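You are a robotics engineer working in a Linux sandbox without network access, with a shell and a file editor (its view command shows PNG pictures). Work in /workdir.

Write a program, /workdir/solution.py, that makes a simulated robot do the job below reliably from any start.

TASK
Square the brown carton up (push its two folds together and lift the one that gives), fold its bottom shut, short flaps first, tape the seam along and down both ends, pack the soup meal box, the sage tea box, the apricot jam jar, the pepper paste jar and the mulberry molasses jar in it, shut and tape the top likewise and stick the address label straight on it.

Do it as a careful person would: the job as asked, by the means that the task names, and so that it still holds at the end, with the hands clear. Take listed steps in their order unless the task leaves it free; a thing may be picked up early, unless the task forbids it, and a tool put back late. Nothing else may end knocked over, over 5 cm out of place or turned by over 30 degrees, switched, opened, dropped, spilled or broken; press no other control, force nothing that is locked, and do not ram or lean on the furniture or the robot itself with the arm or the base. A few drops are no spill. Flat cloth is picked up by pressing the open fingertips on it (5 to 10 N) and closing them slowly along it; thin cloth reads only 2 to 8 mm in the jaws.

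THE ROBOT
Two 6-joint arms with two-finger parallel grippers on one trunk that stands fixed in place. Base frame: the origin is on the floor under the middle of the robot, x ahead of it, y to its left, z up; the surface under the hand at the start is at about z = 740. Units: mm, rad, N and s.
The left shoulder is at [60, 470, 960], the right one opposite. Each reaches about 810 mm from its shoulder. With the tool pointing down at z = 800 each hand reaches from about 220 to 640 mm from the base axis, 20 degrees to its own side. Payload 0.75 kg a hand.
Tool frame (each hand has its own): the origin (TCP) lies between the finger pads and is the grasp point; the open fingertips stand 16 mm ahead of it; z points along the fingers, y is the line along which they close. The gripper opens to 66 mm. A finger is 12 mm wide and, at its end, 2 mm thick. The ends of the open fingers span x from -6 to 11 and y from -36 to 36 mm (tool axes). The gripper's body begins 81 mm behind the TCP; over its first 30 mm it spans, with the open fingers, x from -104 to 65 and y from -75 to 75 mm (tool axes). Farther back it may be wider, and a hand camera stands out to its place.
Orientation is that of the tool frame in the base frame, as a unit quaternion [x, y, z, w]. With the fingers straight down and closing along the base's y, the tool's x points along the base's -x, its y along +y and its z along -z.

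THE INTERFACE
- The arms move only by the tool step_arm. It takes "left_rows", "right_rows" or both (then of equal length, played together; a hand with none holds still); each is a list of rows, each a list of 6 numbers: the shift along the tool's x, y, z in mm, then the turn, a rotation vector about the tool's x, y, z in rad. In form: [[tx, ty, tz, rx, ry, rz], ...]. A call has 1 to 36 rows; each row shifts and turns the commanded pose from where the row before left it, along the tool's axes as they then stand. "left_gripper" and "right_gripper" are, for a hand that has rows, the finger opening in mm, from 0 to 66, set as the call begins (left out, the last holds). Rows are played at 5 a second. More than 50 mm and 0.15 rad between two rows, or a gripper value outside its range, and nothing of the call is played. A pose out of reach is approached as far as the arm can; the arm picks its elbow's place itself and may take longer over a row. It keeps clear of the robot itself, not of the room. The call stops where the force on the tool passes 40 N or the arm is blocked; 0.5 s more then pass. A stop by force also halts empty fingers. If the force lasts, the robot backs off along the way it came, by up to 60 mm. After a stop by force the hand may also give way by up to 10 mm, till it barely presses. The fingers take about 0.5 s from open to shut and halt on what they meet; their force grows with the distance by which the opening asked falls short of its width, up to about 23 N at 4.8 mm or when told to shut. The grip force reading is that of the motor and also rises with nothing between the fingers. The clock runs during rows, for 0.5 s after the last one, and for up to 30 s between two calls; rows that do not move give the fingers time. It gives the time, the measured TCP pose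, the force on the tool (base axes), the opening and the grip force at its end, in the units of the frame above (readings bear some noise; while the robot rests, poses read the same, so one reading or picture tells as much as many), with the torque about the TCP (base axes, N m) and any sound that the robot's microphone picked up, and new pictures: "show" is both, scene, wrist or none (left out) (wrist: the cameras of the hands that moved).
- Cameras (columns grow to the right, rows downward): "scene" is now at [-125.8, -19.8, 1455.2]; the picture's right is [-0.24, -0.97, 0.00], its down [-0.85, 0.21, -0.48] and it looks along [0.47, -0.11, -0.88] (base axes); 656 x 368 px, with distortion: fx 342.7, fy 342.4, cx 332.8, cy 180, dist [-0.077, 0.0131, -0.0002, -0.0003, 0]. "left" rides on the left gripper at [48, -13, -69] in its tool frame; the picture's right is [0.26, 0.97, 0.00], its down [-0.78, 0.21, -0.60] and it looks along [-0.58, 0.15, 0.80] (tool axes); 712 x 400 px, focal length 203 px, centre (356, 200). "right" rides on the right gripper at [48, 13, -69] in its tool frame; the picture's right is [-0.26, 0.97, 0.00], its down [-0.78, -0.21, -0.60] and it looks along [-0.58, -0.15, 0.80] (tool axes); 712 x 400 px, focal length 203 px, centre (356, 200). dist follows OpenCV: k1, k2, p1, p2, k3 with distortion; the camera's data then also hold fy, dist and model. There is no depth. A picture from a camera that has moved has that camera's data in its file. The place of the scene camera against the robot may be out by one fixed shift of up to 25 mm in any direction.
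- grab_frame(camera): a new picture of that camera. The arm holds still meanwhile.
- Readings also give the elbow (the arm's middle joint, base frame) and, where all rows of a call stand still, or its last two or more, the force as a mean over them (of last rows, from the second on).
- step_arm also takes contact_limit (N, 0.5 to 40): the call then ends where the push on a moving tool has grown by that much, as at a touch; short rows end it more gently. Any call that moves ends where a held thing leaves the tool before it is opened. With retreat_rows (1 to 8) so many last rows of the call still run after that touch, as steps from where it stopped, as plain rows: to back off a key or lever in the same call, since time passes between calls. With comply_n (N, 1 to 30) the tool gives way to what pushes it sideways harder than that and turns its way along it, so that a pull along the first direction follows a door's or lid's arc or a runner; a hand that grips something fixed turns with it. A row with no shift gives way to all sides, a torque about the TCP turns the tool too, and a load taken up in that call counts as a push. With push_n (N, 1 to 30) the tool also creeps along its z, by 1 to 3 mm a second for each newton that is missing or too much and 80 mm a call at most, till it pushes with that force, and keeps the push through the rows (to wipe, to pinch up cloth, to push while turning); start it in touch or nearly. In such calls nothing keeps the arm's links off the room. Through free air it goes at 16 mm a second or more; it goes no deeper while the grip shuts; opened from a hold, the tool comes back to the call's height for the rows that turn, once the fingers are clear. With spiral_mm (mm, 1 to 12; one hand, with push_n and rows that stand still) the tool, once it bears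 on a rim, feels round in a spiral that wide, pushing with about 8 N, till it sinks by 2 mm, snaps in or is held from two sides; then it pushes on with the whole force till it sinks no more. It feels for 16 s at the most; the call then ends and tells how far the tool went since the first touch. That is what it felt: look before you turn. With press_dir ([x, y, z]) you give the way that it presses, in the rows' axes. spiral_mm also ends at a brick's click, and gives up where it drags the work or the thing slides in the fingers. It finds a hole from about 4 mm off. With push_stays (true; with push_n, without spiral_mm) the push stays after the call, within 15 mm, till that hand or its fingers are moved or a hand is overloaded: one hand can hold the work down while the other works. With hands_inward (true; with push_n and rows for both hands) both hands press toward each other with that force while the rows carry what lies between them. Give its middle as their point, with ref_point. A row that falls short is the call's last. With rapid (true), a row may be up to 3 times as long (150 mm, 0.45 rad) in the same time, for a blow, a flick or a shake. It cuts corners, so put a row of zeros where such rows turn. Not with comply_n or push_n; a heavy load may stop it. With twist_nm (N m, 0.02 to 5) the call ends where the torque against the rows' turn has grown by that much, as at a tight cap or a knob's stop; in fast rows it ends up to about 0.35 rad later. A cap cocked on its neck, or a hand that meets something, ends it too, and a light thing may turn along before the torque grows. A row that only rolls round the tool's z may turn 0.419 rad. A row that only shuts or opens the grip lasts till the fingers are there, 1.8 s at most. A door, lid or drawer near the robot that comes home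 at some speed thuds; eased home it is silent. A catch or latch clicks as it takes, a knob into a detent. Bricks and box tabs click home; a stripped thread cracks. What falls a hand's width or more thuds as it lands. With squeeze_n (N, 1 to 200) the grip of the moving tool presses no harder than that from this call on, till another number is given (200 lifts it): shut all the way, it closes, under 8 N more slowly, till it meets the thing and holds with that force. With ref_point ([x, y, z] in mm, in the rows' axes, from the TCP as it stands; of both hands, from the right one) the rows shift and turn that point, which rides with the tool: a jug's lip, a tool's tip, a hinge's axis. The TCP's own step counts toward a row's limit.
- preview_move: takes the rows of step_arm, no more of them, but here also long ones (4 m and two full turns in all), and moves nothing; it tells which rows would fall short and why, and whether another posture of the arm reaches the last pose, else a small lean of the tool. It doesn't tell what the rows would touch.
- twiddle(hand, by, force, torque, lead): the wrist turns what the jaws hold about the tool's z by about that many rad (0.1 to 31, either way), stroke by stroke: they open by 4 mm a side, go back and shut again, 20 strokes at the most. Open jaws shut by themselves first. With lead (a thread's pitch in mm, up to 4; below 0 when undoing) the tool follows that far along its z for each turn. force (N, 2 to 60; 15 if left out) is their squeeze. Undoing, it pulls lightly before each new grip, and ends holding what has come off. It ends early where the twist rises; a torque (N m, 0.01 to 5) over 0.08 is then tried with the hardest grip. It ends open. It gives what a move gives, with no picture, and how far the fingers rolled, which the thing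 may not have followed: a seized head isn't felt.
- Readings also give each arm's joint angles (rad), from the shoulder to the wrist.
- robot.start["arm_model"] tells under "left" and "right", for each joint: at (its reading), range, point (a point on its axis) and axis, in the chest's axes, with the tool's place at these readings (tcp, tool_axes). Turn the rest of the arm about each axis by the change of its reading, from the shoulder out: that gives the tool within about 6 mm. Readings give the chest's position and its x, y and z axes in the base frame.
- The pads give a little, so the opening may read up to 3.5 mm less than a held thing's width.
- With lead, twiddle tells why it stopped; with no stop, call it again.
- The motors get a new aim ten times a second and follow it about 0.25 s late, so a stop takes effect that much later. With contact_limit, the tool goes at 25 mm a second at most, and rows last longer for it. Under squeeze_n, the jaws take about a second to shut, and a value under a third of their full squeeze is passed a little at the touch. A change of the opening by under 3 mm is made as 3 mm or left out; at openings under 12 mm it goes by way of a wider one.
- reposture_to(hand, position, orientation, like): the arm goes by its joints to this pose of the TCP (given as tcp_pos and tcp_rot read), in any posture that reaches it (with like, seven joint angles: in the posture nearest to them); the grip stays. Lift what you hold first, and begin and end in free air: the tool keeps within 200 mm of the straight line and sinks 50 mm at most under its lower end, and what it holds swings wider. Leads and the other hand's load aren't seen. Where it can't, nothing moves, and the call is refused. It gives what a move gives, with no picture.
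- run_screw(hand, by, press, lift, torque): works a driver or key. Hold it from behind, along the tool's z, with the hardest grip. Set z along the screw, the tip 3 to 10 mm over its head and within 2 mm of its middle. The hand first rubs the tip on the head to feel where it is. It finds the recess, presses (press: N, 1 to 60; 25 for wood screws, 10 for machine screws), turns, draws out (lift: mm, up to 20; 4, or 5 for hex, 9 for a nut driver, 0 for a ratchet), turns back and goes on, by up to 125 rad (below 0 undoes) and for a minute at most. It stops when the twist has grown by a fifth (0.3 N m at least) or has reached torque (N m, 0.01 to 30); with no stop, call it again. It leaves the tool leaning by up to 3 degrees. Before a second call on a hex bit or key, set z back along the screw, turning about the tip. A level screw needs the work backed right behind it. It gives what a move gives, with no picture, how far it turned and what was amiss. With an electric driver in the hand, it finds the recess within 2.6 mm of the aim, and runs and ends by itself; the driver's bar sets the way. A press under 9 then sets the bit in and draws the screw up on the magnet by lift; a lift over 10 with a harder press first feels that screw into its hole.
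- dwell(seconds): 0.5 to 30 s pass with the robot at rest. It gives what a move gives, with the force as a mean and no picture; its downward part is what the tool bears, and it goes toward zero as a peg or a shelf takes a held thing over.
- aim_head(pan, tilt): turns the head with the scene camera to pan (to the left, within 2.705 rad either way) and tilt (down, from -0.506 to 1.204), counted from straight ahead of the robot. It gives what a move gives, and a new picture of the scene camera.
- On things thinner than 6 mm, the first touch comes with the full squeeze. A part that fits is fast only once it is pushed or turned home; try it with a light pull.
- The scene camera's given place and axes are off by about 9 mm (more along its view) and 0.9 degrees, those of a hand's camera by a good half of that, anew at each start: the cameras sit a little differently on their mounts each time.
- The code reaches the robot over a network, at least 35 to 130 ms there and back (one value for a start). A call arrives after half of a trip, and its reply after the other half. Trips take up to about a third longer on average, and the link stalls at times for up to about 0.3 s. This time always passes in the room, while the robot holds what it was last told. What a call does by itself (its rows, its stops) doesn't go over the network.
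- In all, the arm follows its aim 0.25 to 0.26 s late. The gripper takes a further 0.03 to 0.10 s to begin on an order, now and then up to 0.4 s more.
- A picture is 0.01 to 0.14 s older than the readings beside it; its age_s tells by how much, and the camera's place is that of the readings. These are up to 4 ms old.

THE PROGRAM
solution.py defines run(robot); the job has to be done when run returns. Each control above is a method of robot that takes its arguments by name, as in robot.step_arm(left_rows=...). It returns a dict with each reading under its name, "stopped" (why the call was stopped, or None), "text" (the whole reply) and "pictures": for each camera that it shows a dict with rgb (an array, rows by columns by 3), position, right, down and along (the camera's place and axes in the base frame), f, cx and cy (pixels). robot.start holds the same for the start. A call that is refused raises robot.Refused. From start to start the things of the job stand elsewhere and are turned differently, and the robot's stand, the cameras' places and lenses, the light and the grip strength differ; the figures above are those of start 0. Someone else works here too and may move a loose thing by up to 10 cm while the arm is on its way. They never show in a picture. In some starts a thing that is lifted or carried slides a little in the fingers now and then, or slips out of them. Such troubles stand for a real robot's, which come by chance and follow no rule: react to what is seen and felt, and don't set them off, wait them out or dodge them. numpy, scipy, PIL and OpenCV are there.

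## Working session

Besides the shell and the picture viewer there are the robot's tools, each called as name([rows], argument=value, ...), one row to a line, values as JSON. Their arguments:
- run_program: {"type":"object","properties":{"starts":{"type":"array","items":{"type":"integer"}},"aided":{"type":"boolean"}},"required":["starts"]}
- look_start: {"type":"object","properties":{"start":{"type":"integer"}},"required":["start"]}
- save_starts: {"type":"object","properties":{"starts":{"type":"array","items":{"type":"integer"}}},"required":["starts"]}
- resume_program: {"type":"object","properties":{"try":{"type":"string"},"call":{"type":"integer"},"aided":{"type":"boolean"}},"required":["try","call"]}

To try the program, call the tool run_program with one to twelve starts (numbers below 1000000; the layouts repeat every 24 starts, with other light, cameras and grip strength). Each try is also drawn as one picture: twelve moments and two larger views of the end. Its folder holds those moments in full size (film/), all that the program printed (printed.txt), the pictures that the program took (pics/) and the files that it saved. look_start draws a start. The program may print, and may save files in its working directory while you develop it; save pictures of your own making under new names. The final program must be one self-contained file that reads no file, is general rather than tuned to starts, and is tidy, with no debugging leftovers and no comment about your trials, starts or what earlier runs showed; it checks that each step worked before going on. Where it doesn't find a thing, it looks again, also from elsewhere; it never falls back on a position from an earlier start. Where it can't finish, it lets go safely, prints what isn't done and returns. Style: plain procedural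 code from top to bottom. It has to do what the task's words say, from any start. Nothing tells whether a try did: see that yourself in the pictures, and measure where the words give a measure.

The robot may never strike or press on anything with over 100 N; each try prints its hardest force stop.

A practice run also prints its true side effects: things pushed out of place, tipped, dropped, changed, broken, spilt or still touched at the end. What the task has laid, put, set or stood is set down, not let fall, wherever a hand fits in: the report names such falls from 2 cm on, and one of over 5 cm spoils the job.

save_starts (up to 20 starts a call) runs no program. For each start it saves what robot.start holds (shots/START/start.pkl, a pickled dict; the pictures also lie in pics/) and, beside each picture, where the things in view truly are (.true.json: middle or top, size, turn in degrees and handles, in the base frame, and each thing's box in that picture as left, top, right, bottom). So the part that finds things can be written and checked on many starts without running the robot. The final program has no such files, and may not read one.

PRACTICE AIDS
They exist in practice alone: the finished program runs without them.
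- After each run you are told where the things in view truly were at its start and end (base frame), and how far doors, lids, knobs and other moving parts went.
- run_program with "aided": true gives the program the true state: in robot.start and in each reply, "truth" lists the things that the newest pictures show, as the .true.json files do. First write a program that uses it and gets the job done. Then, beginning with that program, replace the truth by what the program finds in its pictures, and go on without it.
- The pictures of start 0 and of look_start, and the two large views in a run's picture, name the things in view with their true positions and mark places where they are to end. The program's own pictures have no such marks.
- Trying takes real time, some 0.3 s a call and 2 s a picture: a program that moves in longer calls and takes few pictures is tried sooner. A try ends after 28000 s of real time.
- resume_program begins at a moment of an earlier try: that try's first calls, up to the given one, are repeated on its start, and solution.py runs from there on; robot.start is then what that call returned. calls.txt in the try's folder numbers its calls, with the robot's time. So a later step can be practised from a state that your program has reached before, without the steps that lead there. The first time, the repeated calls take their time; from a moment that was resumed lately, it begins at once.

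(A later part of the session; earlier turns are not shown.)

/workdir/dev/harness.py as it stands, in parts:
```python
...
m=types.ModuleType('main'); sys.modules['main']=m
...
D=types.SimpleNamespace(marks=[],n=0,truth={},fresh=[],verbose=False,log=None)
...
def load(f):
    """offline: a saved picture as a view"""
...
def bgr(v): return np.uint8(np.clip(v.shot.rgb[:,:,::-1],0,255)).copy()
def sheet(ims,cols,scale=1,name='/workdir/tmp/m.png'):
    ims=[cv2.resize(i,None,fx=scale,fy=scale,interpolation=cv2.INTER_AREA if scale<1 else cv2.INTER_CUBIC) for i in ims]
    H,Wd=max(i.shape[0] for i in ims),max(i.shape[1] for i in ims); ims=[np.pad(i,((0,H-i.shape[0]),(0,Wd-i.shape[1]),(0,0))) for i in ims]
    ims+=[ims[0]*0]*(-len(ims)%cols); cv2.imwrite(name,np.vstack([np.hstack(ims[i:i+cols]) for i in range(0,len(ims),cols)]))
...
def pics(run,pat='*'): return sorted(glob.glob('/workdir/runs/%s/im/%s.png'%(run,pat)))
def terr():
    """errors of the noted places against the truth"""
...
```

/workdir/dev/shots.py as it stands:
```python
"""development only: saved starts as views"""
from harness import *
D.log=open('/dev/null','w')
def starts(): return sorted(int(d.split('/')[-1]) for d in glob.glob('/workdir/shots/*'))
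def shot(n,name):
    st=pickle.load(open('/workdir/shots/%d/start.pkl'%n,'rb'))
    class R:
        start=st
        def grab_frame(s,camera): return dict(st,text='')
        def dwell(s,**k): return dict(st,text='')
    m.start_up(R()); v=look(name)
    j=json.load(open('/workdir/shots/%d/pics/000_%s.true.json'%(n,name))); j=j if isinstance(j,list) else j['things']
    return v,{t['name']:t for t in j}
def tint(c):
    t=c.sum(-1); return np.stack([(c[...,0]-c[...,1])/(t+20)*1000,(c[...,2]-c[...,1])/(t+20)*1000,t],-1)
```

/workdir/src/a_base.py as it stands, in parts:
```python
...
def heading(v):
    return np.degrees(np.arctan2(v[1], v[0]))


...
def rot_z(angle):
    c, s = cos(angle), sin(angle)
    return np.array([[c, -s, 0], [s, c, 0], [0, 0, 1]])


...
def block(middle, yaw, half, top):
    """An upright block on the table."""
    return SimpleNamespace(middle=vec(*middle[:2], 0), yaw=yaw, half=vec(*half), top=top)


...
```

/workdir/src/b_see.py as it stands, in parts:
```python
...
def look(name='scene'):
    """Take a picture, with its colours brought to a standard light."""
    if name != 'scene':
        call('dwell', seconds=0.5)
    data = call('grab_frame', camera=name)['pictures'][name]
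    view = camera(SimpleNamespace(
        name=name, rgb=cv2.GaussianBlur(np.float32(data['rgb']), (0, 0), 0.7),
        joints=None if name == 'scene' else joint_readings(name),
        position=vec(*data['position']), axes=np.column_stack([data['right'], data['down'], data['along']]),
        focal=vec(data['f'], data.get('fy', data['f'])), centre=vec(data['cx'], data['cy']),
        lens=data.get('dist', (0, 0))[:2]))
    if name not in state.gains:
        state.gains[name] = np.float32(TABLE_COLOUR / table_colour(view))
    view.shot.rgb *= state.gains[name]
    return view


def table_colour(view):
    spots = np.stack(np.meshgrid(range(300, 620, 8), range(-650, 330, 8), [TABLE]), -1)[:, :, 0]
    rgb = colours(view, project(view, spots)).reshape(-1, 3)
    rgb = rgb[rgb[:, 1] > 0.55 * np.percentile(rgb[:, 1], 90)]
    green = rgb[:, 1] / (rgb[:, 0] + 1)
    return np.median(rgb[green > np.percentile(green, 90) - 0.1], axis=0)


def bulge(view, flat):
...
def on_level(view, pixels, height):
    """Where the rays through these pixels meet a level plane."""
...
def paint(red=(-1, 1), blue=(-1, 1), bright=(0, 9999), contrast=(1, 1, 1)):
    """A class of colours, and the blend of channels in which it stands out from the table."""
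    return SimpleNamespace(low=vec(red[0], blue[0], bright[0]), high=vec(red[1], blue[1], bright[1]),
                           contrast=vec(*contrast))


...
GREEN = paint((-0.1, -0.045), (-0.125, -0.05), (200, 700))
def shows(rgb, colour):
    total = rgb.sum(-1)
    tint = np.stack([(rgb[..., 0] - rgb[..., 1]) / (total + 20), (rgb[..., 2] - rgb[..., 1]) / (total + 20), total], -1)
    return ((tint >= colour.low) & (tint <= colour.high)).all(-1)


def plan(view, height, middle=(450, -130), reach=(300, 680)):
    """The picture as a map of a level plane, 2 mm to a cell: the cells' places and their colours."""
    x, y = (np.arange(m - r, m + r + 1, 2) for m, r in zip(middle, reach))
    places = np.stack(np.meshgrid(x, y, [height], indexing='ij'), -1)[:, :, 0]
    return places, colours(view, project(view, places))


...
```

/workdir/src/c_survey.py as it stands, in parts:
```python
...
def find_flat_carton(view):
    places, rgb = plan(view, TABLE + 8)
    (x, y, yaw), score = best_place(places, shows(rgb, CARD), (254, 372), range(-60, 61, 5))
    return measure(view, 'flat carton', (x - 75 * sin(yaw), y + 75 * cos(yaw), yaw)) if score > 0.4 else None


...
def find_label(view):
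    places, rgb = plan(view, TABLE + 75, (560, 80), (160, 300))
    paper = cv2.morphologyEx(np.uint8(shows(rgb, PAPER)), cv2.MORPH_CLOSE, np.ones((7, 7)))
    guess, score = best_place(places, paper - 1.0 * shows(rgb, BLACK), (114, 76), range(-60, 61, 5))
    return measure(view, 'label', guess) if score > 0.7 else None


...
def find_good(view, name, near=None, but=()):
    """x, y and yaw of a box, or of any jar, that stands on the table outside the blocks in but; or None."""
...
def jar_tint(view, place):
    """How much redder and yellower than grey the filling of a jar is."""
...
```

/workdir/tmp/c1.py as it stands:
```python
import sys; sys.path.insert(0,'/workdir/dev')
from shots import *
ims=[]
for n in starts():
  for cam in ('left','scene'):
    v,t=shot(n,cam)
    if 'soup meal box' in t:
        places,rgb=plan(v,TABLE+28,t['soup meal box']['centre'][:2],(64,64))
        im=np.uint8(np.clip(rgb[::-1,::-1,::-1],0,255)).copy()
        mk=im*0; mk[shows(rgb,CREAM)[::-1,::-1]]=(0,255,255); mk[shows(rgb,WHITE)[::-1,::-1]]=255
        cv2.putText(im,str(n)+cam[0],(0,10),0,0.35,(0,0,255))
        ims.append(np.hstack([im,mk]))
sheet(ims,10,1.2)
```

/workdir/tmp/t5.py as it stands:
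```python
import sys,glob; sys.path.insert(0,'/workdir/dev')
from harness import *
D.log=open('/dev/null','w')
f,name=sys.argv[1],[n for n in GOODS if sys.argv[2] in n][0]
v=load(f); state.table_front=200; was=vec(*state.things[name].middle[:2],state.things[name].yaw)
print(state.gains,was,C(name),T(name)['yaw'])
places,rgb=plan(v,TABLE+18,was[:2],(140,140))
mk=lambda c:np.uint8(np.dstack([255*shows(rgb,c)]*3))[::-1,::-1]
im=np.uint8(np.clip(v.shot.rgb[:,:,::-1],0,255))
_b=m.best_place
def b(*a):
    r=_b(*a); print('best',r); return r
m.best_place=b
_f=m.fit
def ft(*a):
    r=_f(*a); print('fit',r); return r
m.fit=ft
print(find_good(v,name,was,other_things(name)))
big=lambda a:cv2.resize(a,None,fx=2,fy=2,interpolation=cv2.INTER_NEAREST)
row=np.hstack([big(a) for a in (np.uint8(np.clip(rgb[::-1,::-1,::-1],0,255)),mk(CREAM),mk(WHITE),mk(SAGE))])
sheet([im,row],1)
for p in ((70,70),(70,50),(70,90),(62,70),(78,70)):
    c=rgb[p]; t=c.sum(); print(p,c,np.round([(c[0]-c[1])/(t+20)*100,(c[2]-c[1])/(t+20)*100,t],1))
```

View /workdir/tmp/m.png

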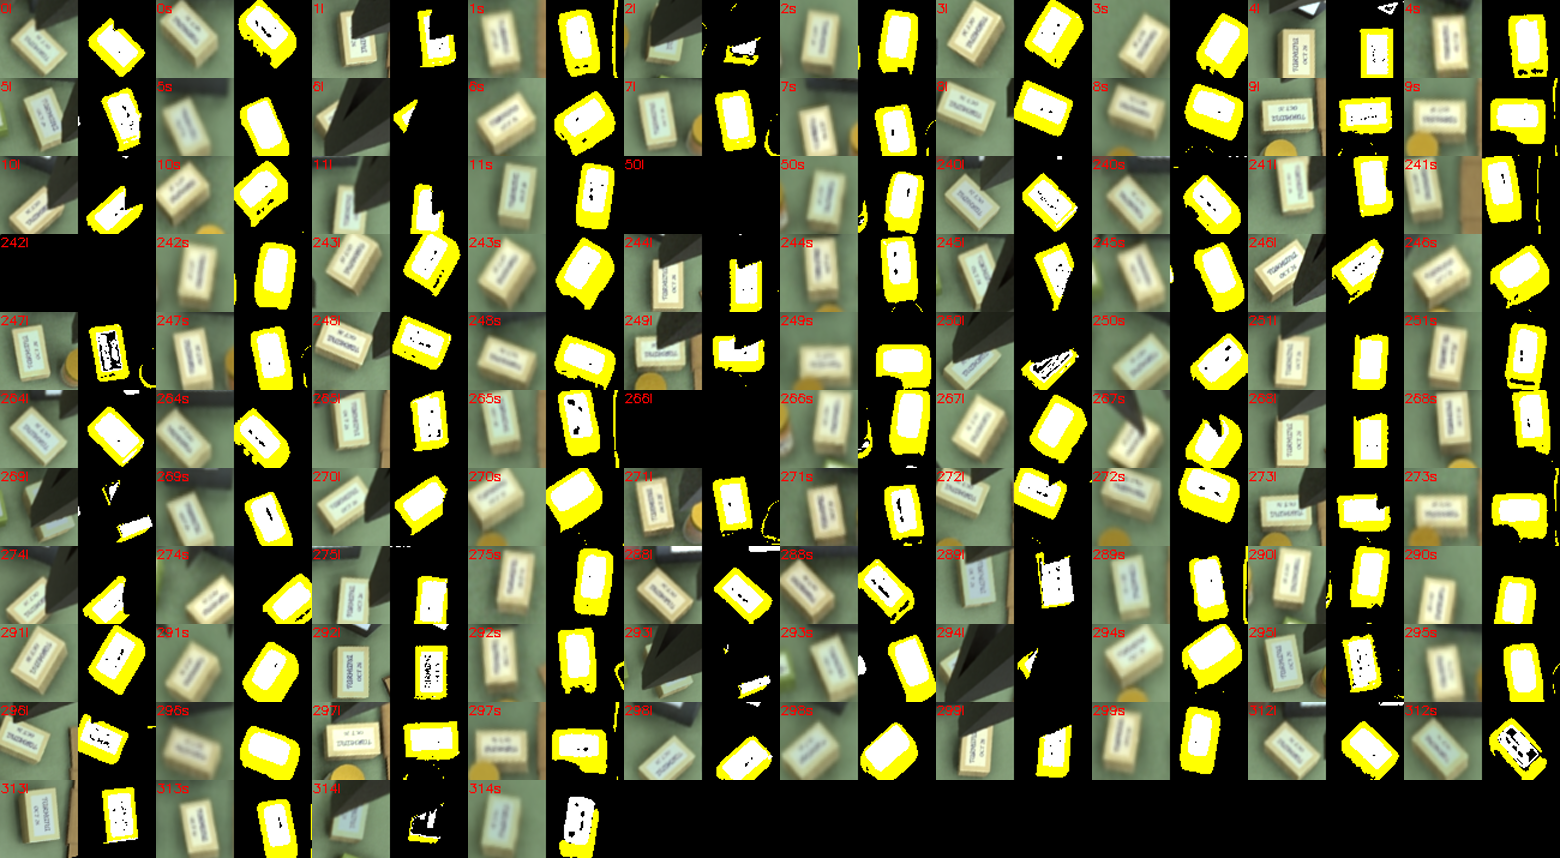

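```bash
cd /workdir && cat > tmp/c2.py <<'E'
import sys; sys.path.insert(0,'/workdir/dev')
from shots import *
rows=[]
for n in starts():
  for cam in ('left','scene'):
    v,t=shot(n,cam)
    if 'soup meal box' in t:
        places,rgb=plan(v,TABLE+28,t['soup meal box']['centre'][:2],(50,50))
        c=rgb.reshape(-1,3); k=tint(c)
        br=(k[:,2]>430)&(k[:,1]>-140)
        if br.sum()<300: continue
        w=br&(k[:,1]>np.percentile(k[br,1],70)); cr=br&(k[:,1]<np.percentile(k[br,1],25))
        g=state.gains[cam]; raw=v.shot.rgb/g
        rows.append((np.median(k[cr,0]),n,cam[0],np.median(k[cr],0).round(),np.median(k[w],0).round(),np.median(c[cr]/g,0).round(),np.median(c[w]/g,0).round(),(TABLE_COLOUR/g).round(),np.percentile(raw.reshape(-1,3),99.9,axis=0).round()))
rows.sort(key=lambda r:r[0])
for r in rows[:14]+rows[14:-4:8]+rows[-4:]: print(r[1],r[2],'cream',r[3],'white',r[4],'raw',r[5],r[6],'table',r[7],'max',r[8])
print(len(rows))
E
python3 tmp/c2.py | tr -d '.'
```

```text
314 l cream [-46 -70 518] white [-44  -3 541] raw [251 243 194] [242 238 236] table [177 182 138] max [255 255 255]
289 l cream [-39 -72 526] white [-36   7 554] raw [247 241 188] [238 235 238] table [169 179 134] max [255 255 255]
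269 l cream [-34 -81 482] white [-39  -0 545] raw [251 240 182] [254 254 245] table [182 194 143] max [255 255 255]
2 l cream [-30 -94 548] white [-43 -21 604] raw [254 241 185] [253 252 242] table [161 170 134] max [255 255 255]
314 s cream [-28 -84 483] white [-36 -17 533] raw [223 206 156] [226 215 200] table [161 166 124] max [245 241 234]
295 l cream [-24 -84 546] white [-35  -8 572] raw [242 229 179] [230 226 225] table [155 165 127] max [255 254 252]
250 l cream [-22 -84 548] white [-37  -6 533] raw [244 224 172] [212 204 205] table [154 160 123] max [251 244 241]
289 s cream [-21 -85 490] white [-33 -17 584] raw [212 206 156] [231 231 219] table [149 164 125] max [251 255 254]
312 s cream [-19 -92 492] white [-37 -27 541] raw [244 220 161] [239 232 208] table [167 174 130] max [255 255 255]
5 l cream [-17 -83 539] white [-28 -11 564] raw [226 214 164] [215 211 205] table [144 156 119] max [242 241 242]
298 l cream [-17 -81 538] white [-30 -11 576] raw [233 220 163] [226 223 208] table [148 161 117] max [253 255 254]
50 s cream [-17 -88 489] white [-34 -28 568] raw [186 168 124] [196 188 167] table [129 135 100] max [226 229 216]
250 s cream [-16 -86 508] white [-34 -23 553] raw [233 207 155] [229 215 197] table [155 160 120] max [255 255 255]
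275 l cream [-15 -81 589] white [-29 -15 580] raw [244 216 158] [219 203 184] table [142 145 105] max [255 249 236]
265 s cream [-15 -86 527] white [-34 -27 569] raw [235 211 157] [230 220 199] table [151 158 117] max [255 255 255]
293 s cream [-10 -86 503] white [-29 -27 578] raw [214 190 140] [222 210 188] table [143 149 111] max [254 254 243]
7 l cream [ -4 -87 547] white [-31 -28 623] raw [236 211 153] [241 233 206] table [144 154 112] max [255 255 255]
249 l cream [ -1 -90 571] white [-26 -24 600] raw [170 151 111] [160 153 140] table [ 98 105  79] max [193 193 184]
242 s cream [  1 -93 498] white [ -5 -39 627] raw [153 129  89] [181 155 128] table [101 103  73] max [236 215 187]
290 s cream [  4 -94 539] white [ -5 -37 644] raw [143 129  91] [159 147 126] table [87 95 70] max [233 225 202]
270 s cream [  7 -97 464] white [-15 -34 630] raw [174 144  99] [212 188 159] table [121 123  89] max [241 224 201]
267 s cream [  8 -95 515] white [ -6 -41 619] raw [115  99  67] [130 114  93] table [73 76 54] max [250 227 196]
248 l cream [ 11 -88 596] white [ -9 -30 617] raw [214 184 130] [201 184 159] table [116 125  89] max [255 255 246]
246 s cream [ 12 -94 499] white [ -3 -38 660] raw [154 135  98] [189 170 150] table [ 99 107  82] max [255 254 252]
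4 l cream [ 15 -96 576] white [-10 -30 617] raw [225 187 127] [214 193 166] table [124 130  93] max [255 255 255]
271 l cream [ 15 -96 574] white [ -1 -40 622] raw [181 157 109] [180 164 139] table [100 110  80] max [252 246 232]
299 l cream [ 16 -91 596] white [-10 -38 619] raw [202 175 124] [190 177 152] table [108 119  87] max [241 242 231]
288 l cream [ 16 -96 547] white [ -1 -41 593] raw [158 134  86] [158 140 110] table [92 98 67] max [255 255 252]
98
```

```bash
cd /workdir && cat > tmp/c3.py <<'E'
import sys; sys.path.insert(0,'/workdir/dev')
from shots import *
S={}
def add(k,n,cam,c): S.setdefault(k,[]).append((*np.median(tint(c),0),n,cam=='scene'))
wide=lambda r,b,t=(0,999):paint(r,b,t)
for n in starts():
  for cam in ('left','right','scene'):
    v,t=shot(n,cam)
    def grab(k,xy,z,reach,cls,mn=60):
        places,rgb=plan(v,z,xy[:2],reach); mk=cv2.erode(np.uint8(shows(rgb,cls)),np.ones((3,3)))>0
        if mk.sum()>mn: add(k,n,cam,rgb[mk]); return rgb[mk]
    if 'brown carton inside' in t: grab('card',t['brown carton inside']['top'],748,(130,130),wide((-0.02,0.16),(-0.25,-0.03),(200,900)),500)
    for j in JARS:
        if j in t: grab('gold',t[j]['centre'],801,(26,26),wide((-0.04,0.15),(-0.5,-0.15),(200,900)),120)
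    if 'red tape gun' in t:
        grab('red',t['red tape gun']['centre'],780,(140,70),wide((0.18,1),(-1,1),(100,900)))
        grab('tape',t['red tape gun']['centre'],788,(110,90),wide((0.05,0.21),(-0.5,-0.1),(200,900)))
    if 'address label' in t: grab('paper',t['address label']['centre'],815,(50,50),wide((-0.09,0.05),(-0.06,0.1),(380,900)),200)
    if 'sage tea box' in t: grab('sage',t['sage tea box']['centre'],766,(50,50),wide((-0.16,-0.01),(-0.5,-0.12),(150,900)))
    places,rgb=plan(v,TABLE,(460,-130),(160,480)); mk=cv2.erode(np.uint8(shows(rgb,wide((-0.08,-0.05),(-0.11,-0.07),(150,900)))),np.ones((9,9)))>0
    k=tint(rgb[mk]); S.setdefault('table hi',[]).append((*np.percentile(k,99.5,axis=0),n,cam=='scene')); S.setdefault('table lo',[]).append((*np.percentile(k,1,axis=0),n,cam=='scene'))
for k,a in S.items():
    a=np.array(a); print(k,len(a),*[np.percentile(a[:,i],[0,3,50,97,100]).round() for i in range(3)],'low r at',a[np.argsort(a[:,0])[:3],3],'bright at',a[np.argsort(-a[:,2])[:3],3])
E
python3 tmp/c3.py | tr -d '.'
```

```text
card 153 [45 51 61 74 75] [-128 -124 -120 -117 -116] [339 352 385 417 441] low r at [314 269 314] bright at [297   9   5]
gold 344 [-13  48  64  80 107] [-262 -255 -245 -228 -165] [227 286 368 513 589] low r at [269 293 296] bright at [271 271 288]
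sage 146 [-84 -79 -70 -64 -61] [-224 -207 -184 -161 -150] [182 217 295 377 385] low r at [247 240 295] bright at [297 247 251]
table hi 156 [-58 -58 -55 -53 -52] [-83 -82 -77 -72 -72] [405 415 459 509 538] low r at [ 11 264   9] bright at [ 10 241   1]
table lo 156 [-76 -75 -70 -67 -66] [-104 -101  -96  -92  -91] [238 247 287 320 324] low r at [313   1   4] bright at [267 243 268]
paper 107 [-47 -44 -29 -12 -11] [-32 -31 -14   8  21] [549 570 690 796 831] low r at [314 274   5] bright at [297 246   3]
red 4 [301 302 314 335 336] [-67 -67 -63 -50 -49] [169 169 239 356 361] low r at [ 50 243  50] bright at [243  50 243]
tape 4 [129 129 133 139 139] [-214 -211 -182 -167 -165] [228 238 354 385 387] low r at [243  50 243] bright at [243 243  50]
```

```bash
cd /workdir && python3 - <<'E'
def sub(p,a,b):
    s=open(p).read(); assert a in s,(p,a); open(p,'w').write(s.replace(a,b))
sub('src/b_see.py','''    view.shot.rgb *= state.gains[name]
    return view
''','''    view.shot.rgb *= state.gains[name]
    restore_red(view.shot.rgb)
    return view


def restore_red(rgb):
    """Strong light burns the red out of pale things: give it back to what is much brighter than the table round it."""
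    table, total = np.float32(shows(rgb, GREEN)), rgb.sum(-1)
    weight, light = (cv2.GaussianBlur(layer, (0, 0), 30) for layer in (table * total ** 2, table * total ** 3))
    glare = np.clip((total * (weight + 1) / (light + 400) - 1.17) / 0.08, 0, 1)
    rgb[..., 0] += glare * np.maximum(rgb[..., 1] - rgb[..., 0], 0)
''')
E
python3 tmp/c1.py; cat > tmp/c4.py <<'E'
import sys; sys.path.insert(0,'/workdir/dev')
from shots import *
_r=m.restore_red; res=[]
def rr(rgb):
    a=rgb.copy(); t=time.time(); _r(rgb); D.t=time.time()-t
    g=cv2.erode(np.uint8(shows(a,paint((-0.08,-0.053),(-0.11,-0.075),(150,900)))),np.ones((5,5)))>0
    D.bad=g&(rgb[...,0]-a[...,0]>8); D.a=a
m.restore_red=rr
for f in sorted(glob.glob('/workdir/runs/14[256]_*/im/*.png'))[::5]:
    v=load(f); 
    P=on_level(v,np.argwhere(D.bad)[:,::-1]*1.0,TABLE) if D.bad.any() else np.zeros((0,3))
    res.append((((P[:,0]>200)&(P[:,0]<700)&(P[:,1]>-700)&(P[:,1]<500)).sum(),f))
res.sort(reverse=True); print(len(res),D.t,[(int(a),b[14:]) for a,b in res[:8]],np.percentile([a for a,b in res],[50,90]))
ims=[]
for a,f in res[:6]:
    ims.append(bgr(load(f)))
sheet(ims,3,0.7,'/workdir/tmp/m2.png')
E
python3 tmp/c4.py
```

```text
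333 0.06410908699035645 [(48, '142_start11/im/221r.png'), (34, '145_start28/im/493r.png'), (12, '142_start11/im/497r.png'), (10, '142_start11/im/016l.png'), (6, '146_start26/im/013l.png'), (5, '145_start26/im/150s.png'), (2, '142_start10/im/417l.png'), (1, '146_start26/im/194s.png')] [0. 0.]
```

View /workdir/tmp/m.png

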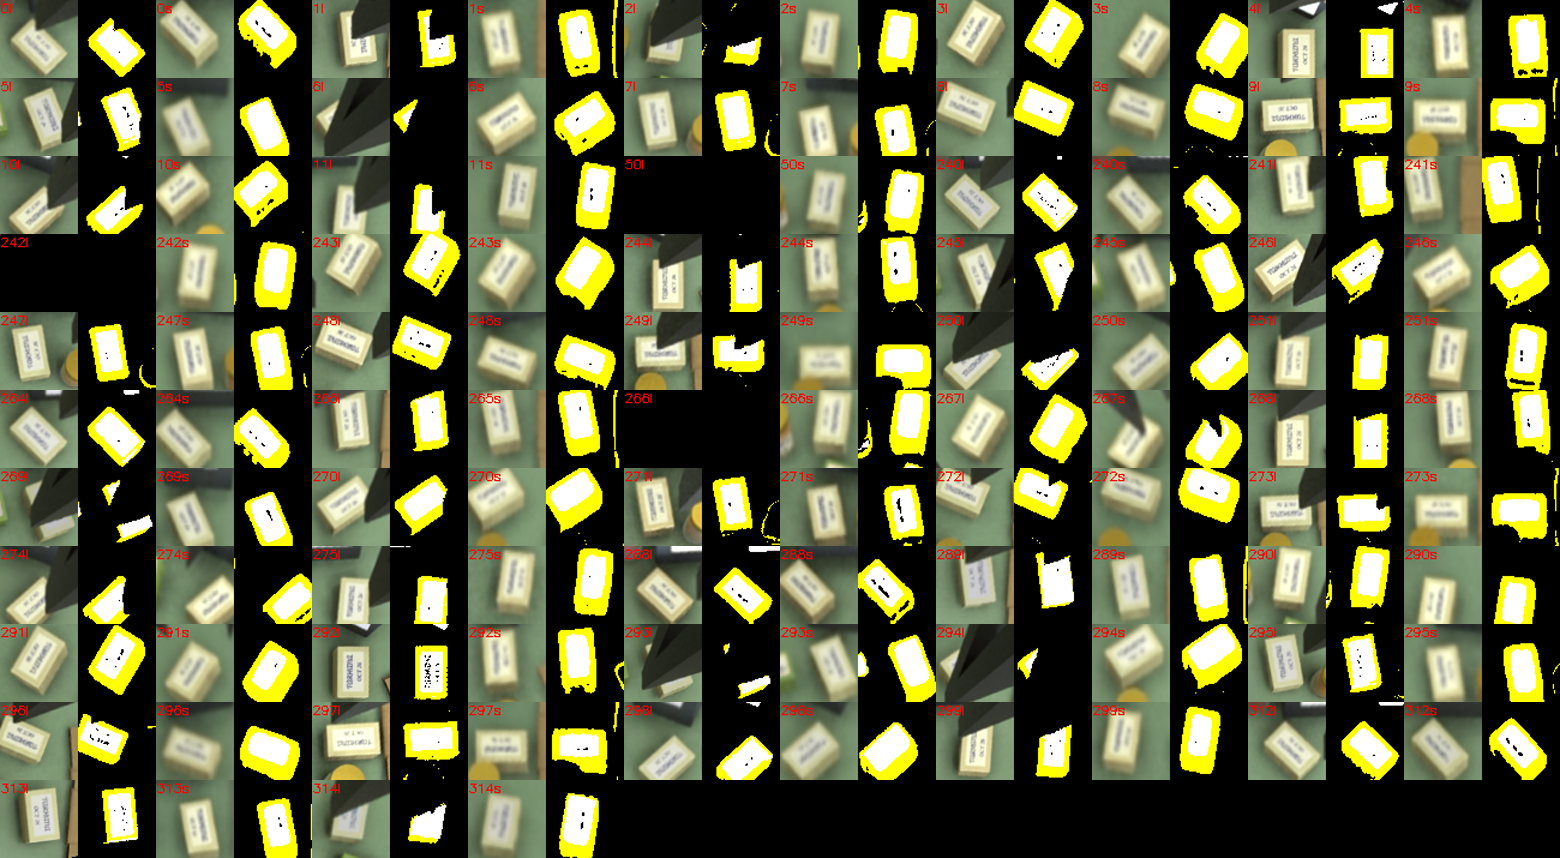

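```bash
cd /workdir && python3 tmp/t5.py runs/146_start50/im/068l.png soup | sed -n 2,4p; cat > tmp/c5.py <<'E'
import sys; sys.path.insert(0,'/workdir/dev')
from shots import *
ims=[]; cnt={}; tints={j:[] for j in JARS}; wrong=[]
for n in starts():
  for cam in ('left','scene'):
    v,t=shot(n,cam); state.table_front=200; P={}
    for k in [*GOODS,'address label','brown carton inside']:
        if k not in t: continue
        c=vec(*t[k].get('centre',t[k].get('top')))
        places,rgb=plan(v,c[2]+10 if k in GOODS else c[2],c[:2],(50,50))
        if k in GOODS and ((rgb.sum(-1)<200)&(np.ptp(rgb,axis=-1)<16)).mean()>0.12: continue
        if k in GOODS:
            but=[block(t[o]['centre'],t[o]['yaw'],vec(*GOODS[o][:2])/2,0) for o in GOODS if o in t and o!=k]
            p=find_good(v,k,c,but); P[k]=p
        elif cam=='left': continue
        elif 'label' in k: p=find_label(v)
        else: p=find_flat_carton(v); c=c+45*rot_z(t[k]['yaw']+90)[:,0]
        ok=p is not None and np.linalg.norm(p[:2]-c[:2])<45
        cnt.setdefault((k[:6],cam),[]).append(ok)
        if not ok:
            im=np.uint8(np.clip(plan(v,c[2],c[:2],(100,100))[1][::-1,::-1,::-1],0,255)).copy(); cv2.putText(im,'%d%s %s'%(n,cam[0],k[:4]),(0,10),0,0.35,(0,0,255)); ims.append(im)
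    if cam=='scene' and all(P.get(j) is not None for j in JARS):
        js=sorted(JARS,key=lambda j:jar_tint(v,P[j])[0]); js[1:]=sorted(js[1:],key=lambda j:heading(jar_tint(v,P[j])))
        wrong.append(js!=JARS[::-1])
        if wrong[-1]: print(n,js)
print({k:'%d/%d'%(sum(a),len(a)) for k,a in cnt.items()},'jar order wrong',sum(wrong),len(wrong))
sheet(ims,12,1.2)
E
python3 tmp/c5.py
```

```text
best (array([460.9,  72.9,  80. ]), np.float32(0.8615991))
fit (array([459.4,  71.3,  80.9]), np.float64(0.7567567567567568))
[459.4  71.3  80.9]
7 ['mulberry molasses jar', 'apricot jam jar', 'pepper paste jar']
295 ['mulberry molasses jar', 'apricot jam jar', 'pepper paste jar']
{('sage t', 'left'): '48/49', ('aprico', 'left'): '38/38', ('mulber', 'left'): '43/45', ('soup m', 'scene'): '47/51', ('sage t', 'scene'): '50/51', ('aprico', 'scene'): '51/52', ('mulber', 'scene'): '50/52', ('addres', 'scene'): '47/52', ('brown ', 'scene'): '52/52', ('pepper', 'scene'): '50/50', ('pepper', 'left'): '33/34', ('soup m', 'left'): '27/28'} jar order wrong 2 50
```

View /workdir/tmp/m.png

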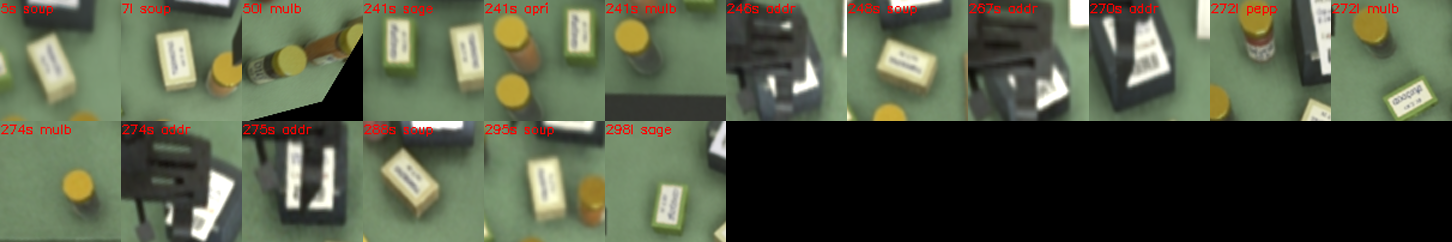

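```bash
cd /workdir && cat > tmp/c6.py <<'E'
import sys; sys.path.insert(0,'/workdir/dev')
from harness import *
D.log=open('/dev/null','w')
for r in sorted(glob.glob('/workdir/runs/%s_*'%sys.argv[1])):
    fs=sorted(glob.glob(r+'/st/*.pkl'))
    mk=[l for l in open(r+'/log.txt') if l.startswith('== survey')]
    if not mk: continue
    s=pickle.load(open(r+'/st/%04d.pkl'%int(mk[0].split()[-1]),'rb')); D.truth=s['truth']; vars(state).update(s['state'])
    f=[f for f in pics(r.split('/')[-1],'*s') if int(f[-8:-5])<=s['n']][-1]; P=dict(state.places); e=terr(); v=load(f)
    print(r[-11:],e,[(int(jar_tint(v,P[j])[0]*1000),int(heading(jar_tint(v,P[j])))) for j in JARS])
E
python3 tmp/c6.py '14[1256]' | sed 's/flat//; s/tape//; s/labe/L/; s/apri//; s/pepp//; s/mulb//; s/sage//; s/soup//'
```

```text
/141_start6 (0,0,0) (6,1,1) L(-2,3,0) (-1,1) (-1,3) (-2,3) (-1,4,0) (-0,1,-1) [(107, 49), (163, 16), (-4, 96)]
/141_start7 (0,-0,1) (8,-0,1) L(-5,3,1) (-3,1) (-3,-0) (-6,2) (-4,3,3) (-4,2,0) [(102, 48), (64, 40), (-2, 92)]
/141_start8 (4,-3,-1) (10,-3,0) L(-0,-0,0) (-0,-2) (0,2) (-0,1) (0,2,2) (2,-1,0) [(123, 51), (93, 29), (5, 83)]
/141_start9 (-0,2,0) (7,1,1) L(-3,3,-0) (-1,3) (-3,3) (-2,4) (0,4,-1) (-1,2,0) [(114, 49), (186, 14), (-5, 98)]
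142_start10 (-2,-1,-1) (-5,-2,-1) L(-0,-1,-0) (-2,0) (-1,1) (1,1) (2,1,-1) (1,-1,-1) [(108, 46), (116, 21), (-9, 105)]
142_start11 (-1,2,-0) (-1,1,-1) L(1,5,0) (0,10) (-3,8) (-4,4) (-2,8,-1) (0,4,-1) [(145, 49), (161, 22), (-8, 103)]
142_start24 (2,2,1) (11,0,1) L(-1,5,0) (-2,4) (-3,4) (-1,4) (-1,5,2) (-0,4,0) [(121, 49), (223, 14), (-7, 104)]
142_start25 (-2,-1,-0) (4,-2,-0) L(-5,1,0) (-4,0) (-3,-0) (-4,0) (-1,1,-2) (-4,1,1) [(110, 47), (98, 24), (-10, 105)]
142_start26 (-6,-5,0) (1,-6,1) L(-12,-4,0) (-11,-5) (-13,-5) (-11,-5) (-5,-4,-1) (-8,-4,-1) [(64, 53), (205, 11), (-3, 95)]
/142_start9 (-0,2,0) (8,1,1) L(-4,4,0) (-2,3) (-4,3) (-3,3) (-1,4,-0) (-1,2,0) [(116, 49), (176, 14), (-9, 108)]
145_start26 (-7,-4,0) (0,-5,0) L(-12,-3,0) (-10,-4) (-12,-4) (-10,-4) (-5,-2,-1) (-8,-3,-1) [(62, 55), (203, 12), (-6, 101)]
145_start27 (-3,3,0) (1,4,0) L(-5,4,0) (-2,3) (-2,4) (-3,5) (1,6,-1) (-2,5,0) [(15, 69), (103, 19), (-6, 105)]
145_start28 (2,-2,-0) (7,-3,1) L(-1,-1,-0) (1,-2) (1,-1) (1,-1) (-3,-2,-4) (2,-2,-1) [(56, 58), (152, 25), (7, 82)]
145_start29 (-4,3,0) (5,-0,1) L(-8,5,-0) (-5,3) (-6,3) (-8,4) (-6,3,-2) (-6,3,0) [(73, 48), (58, 34), (-3, 95)]
146_start26 (-6,-5,0) (1,-6,1) L(-12,-3,0) (-11,-4) (-13,-5) (-11,-5) (-5,-3,-1) (-8,-3,-1) [(64, 53), (205, 11), (-3, 95)]
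146_start30 (-0,-0,0) (6,0,-0) L(-4,1,0) (-1,0) (-1,1) (-1,1) (-1,2,-1) (0,-0,-2) [(112, 49), (155, 17), (-3, 93)]
146_start31 (2,-5,-0) (4,-5,0) L(-2,-2,0) (-1,-2) (-0,-2) (-1,-3) (-0,-1,1) (0,-0,0) [(101, 46), (39, 38), (-10, 108)]
146_start32 (4,-2,-0) (12,-2,1) L(-1,1,1) (-2,-2) (-1,4) (-3,2) (-3,1,2) (-0,-0,1) [(92, 47), (93, 25), (-14, 112)]
146_start50 (-6,-7,0) (2,-7,-0) L(-11,-6,-0) (-10,-8) (-12,-9) (-8,-9) (-2,-6,-1) (-10,-8,-3) [(46, 63), (213, 15), (5, 85)]
```

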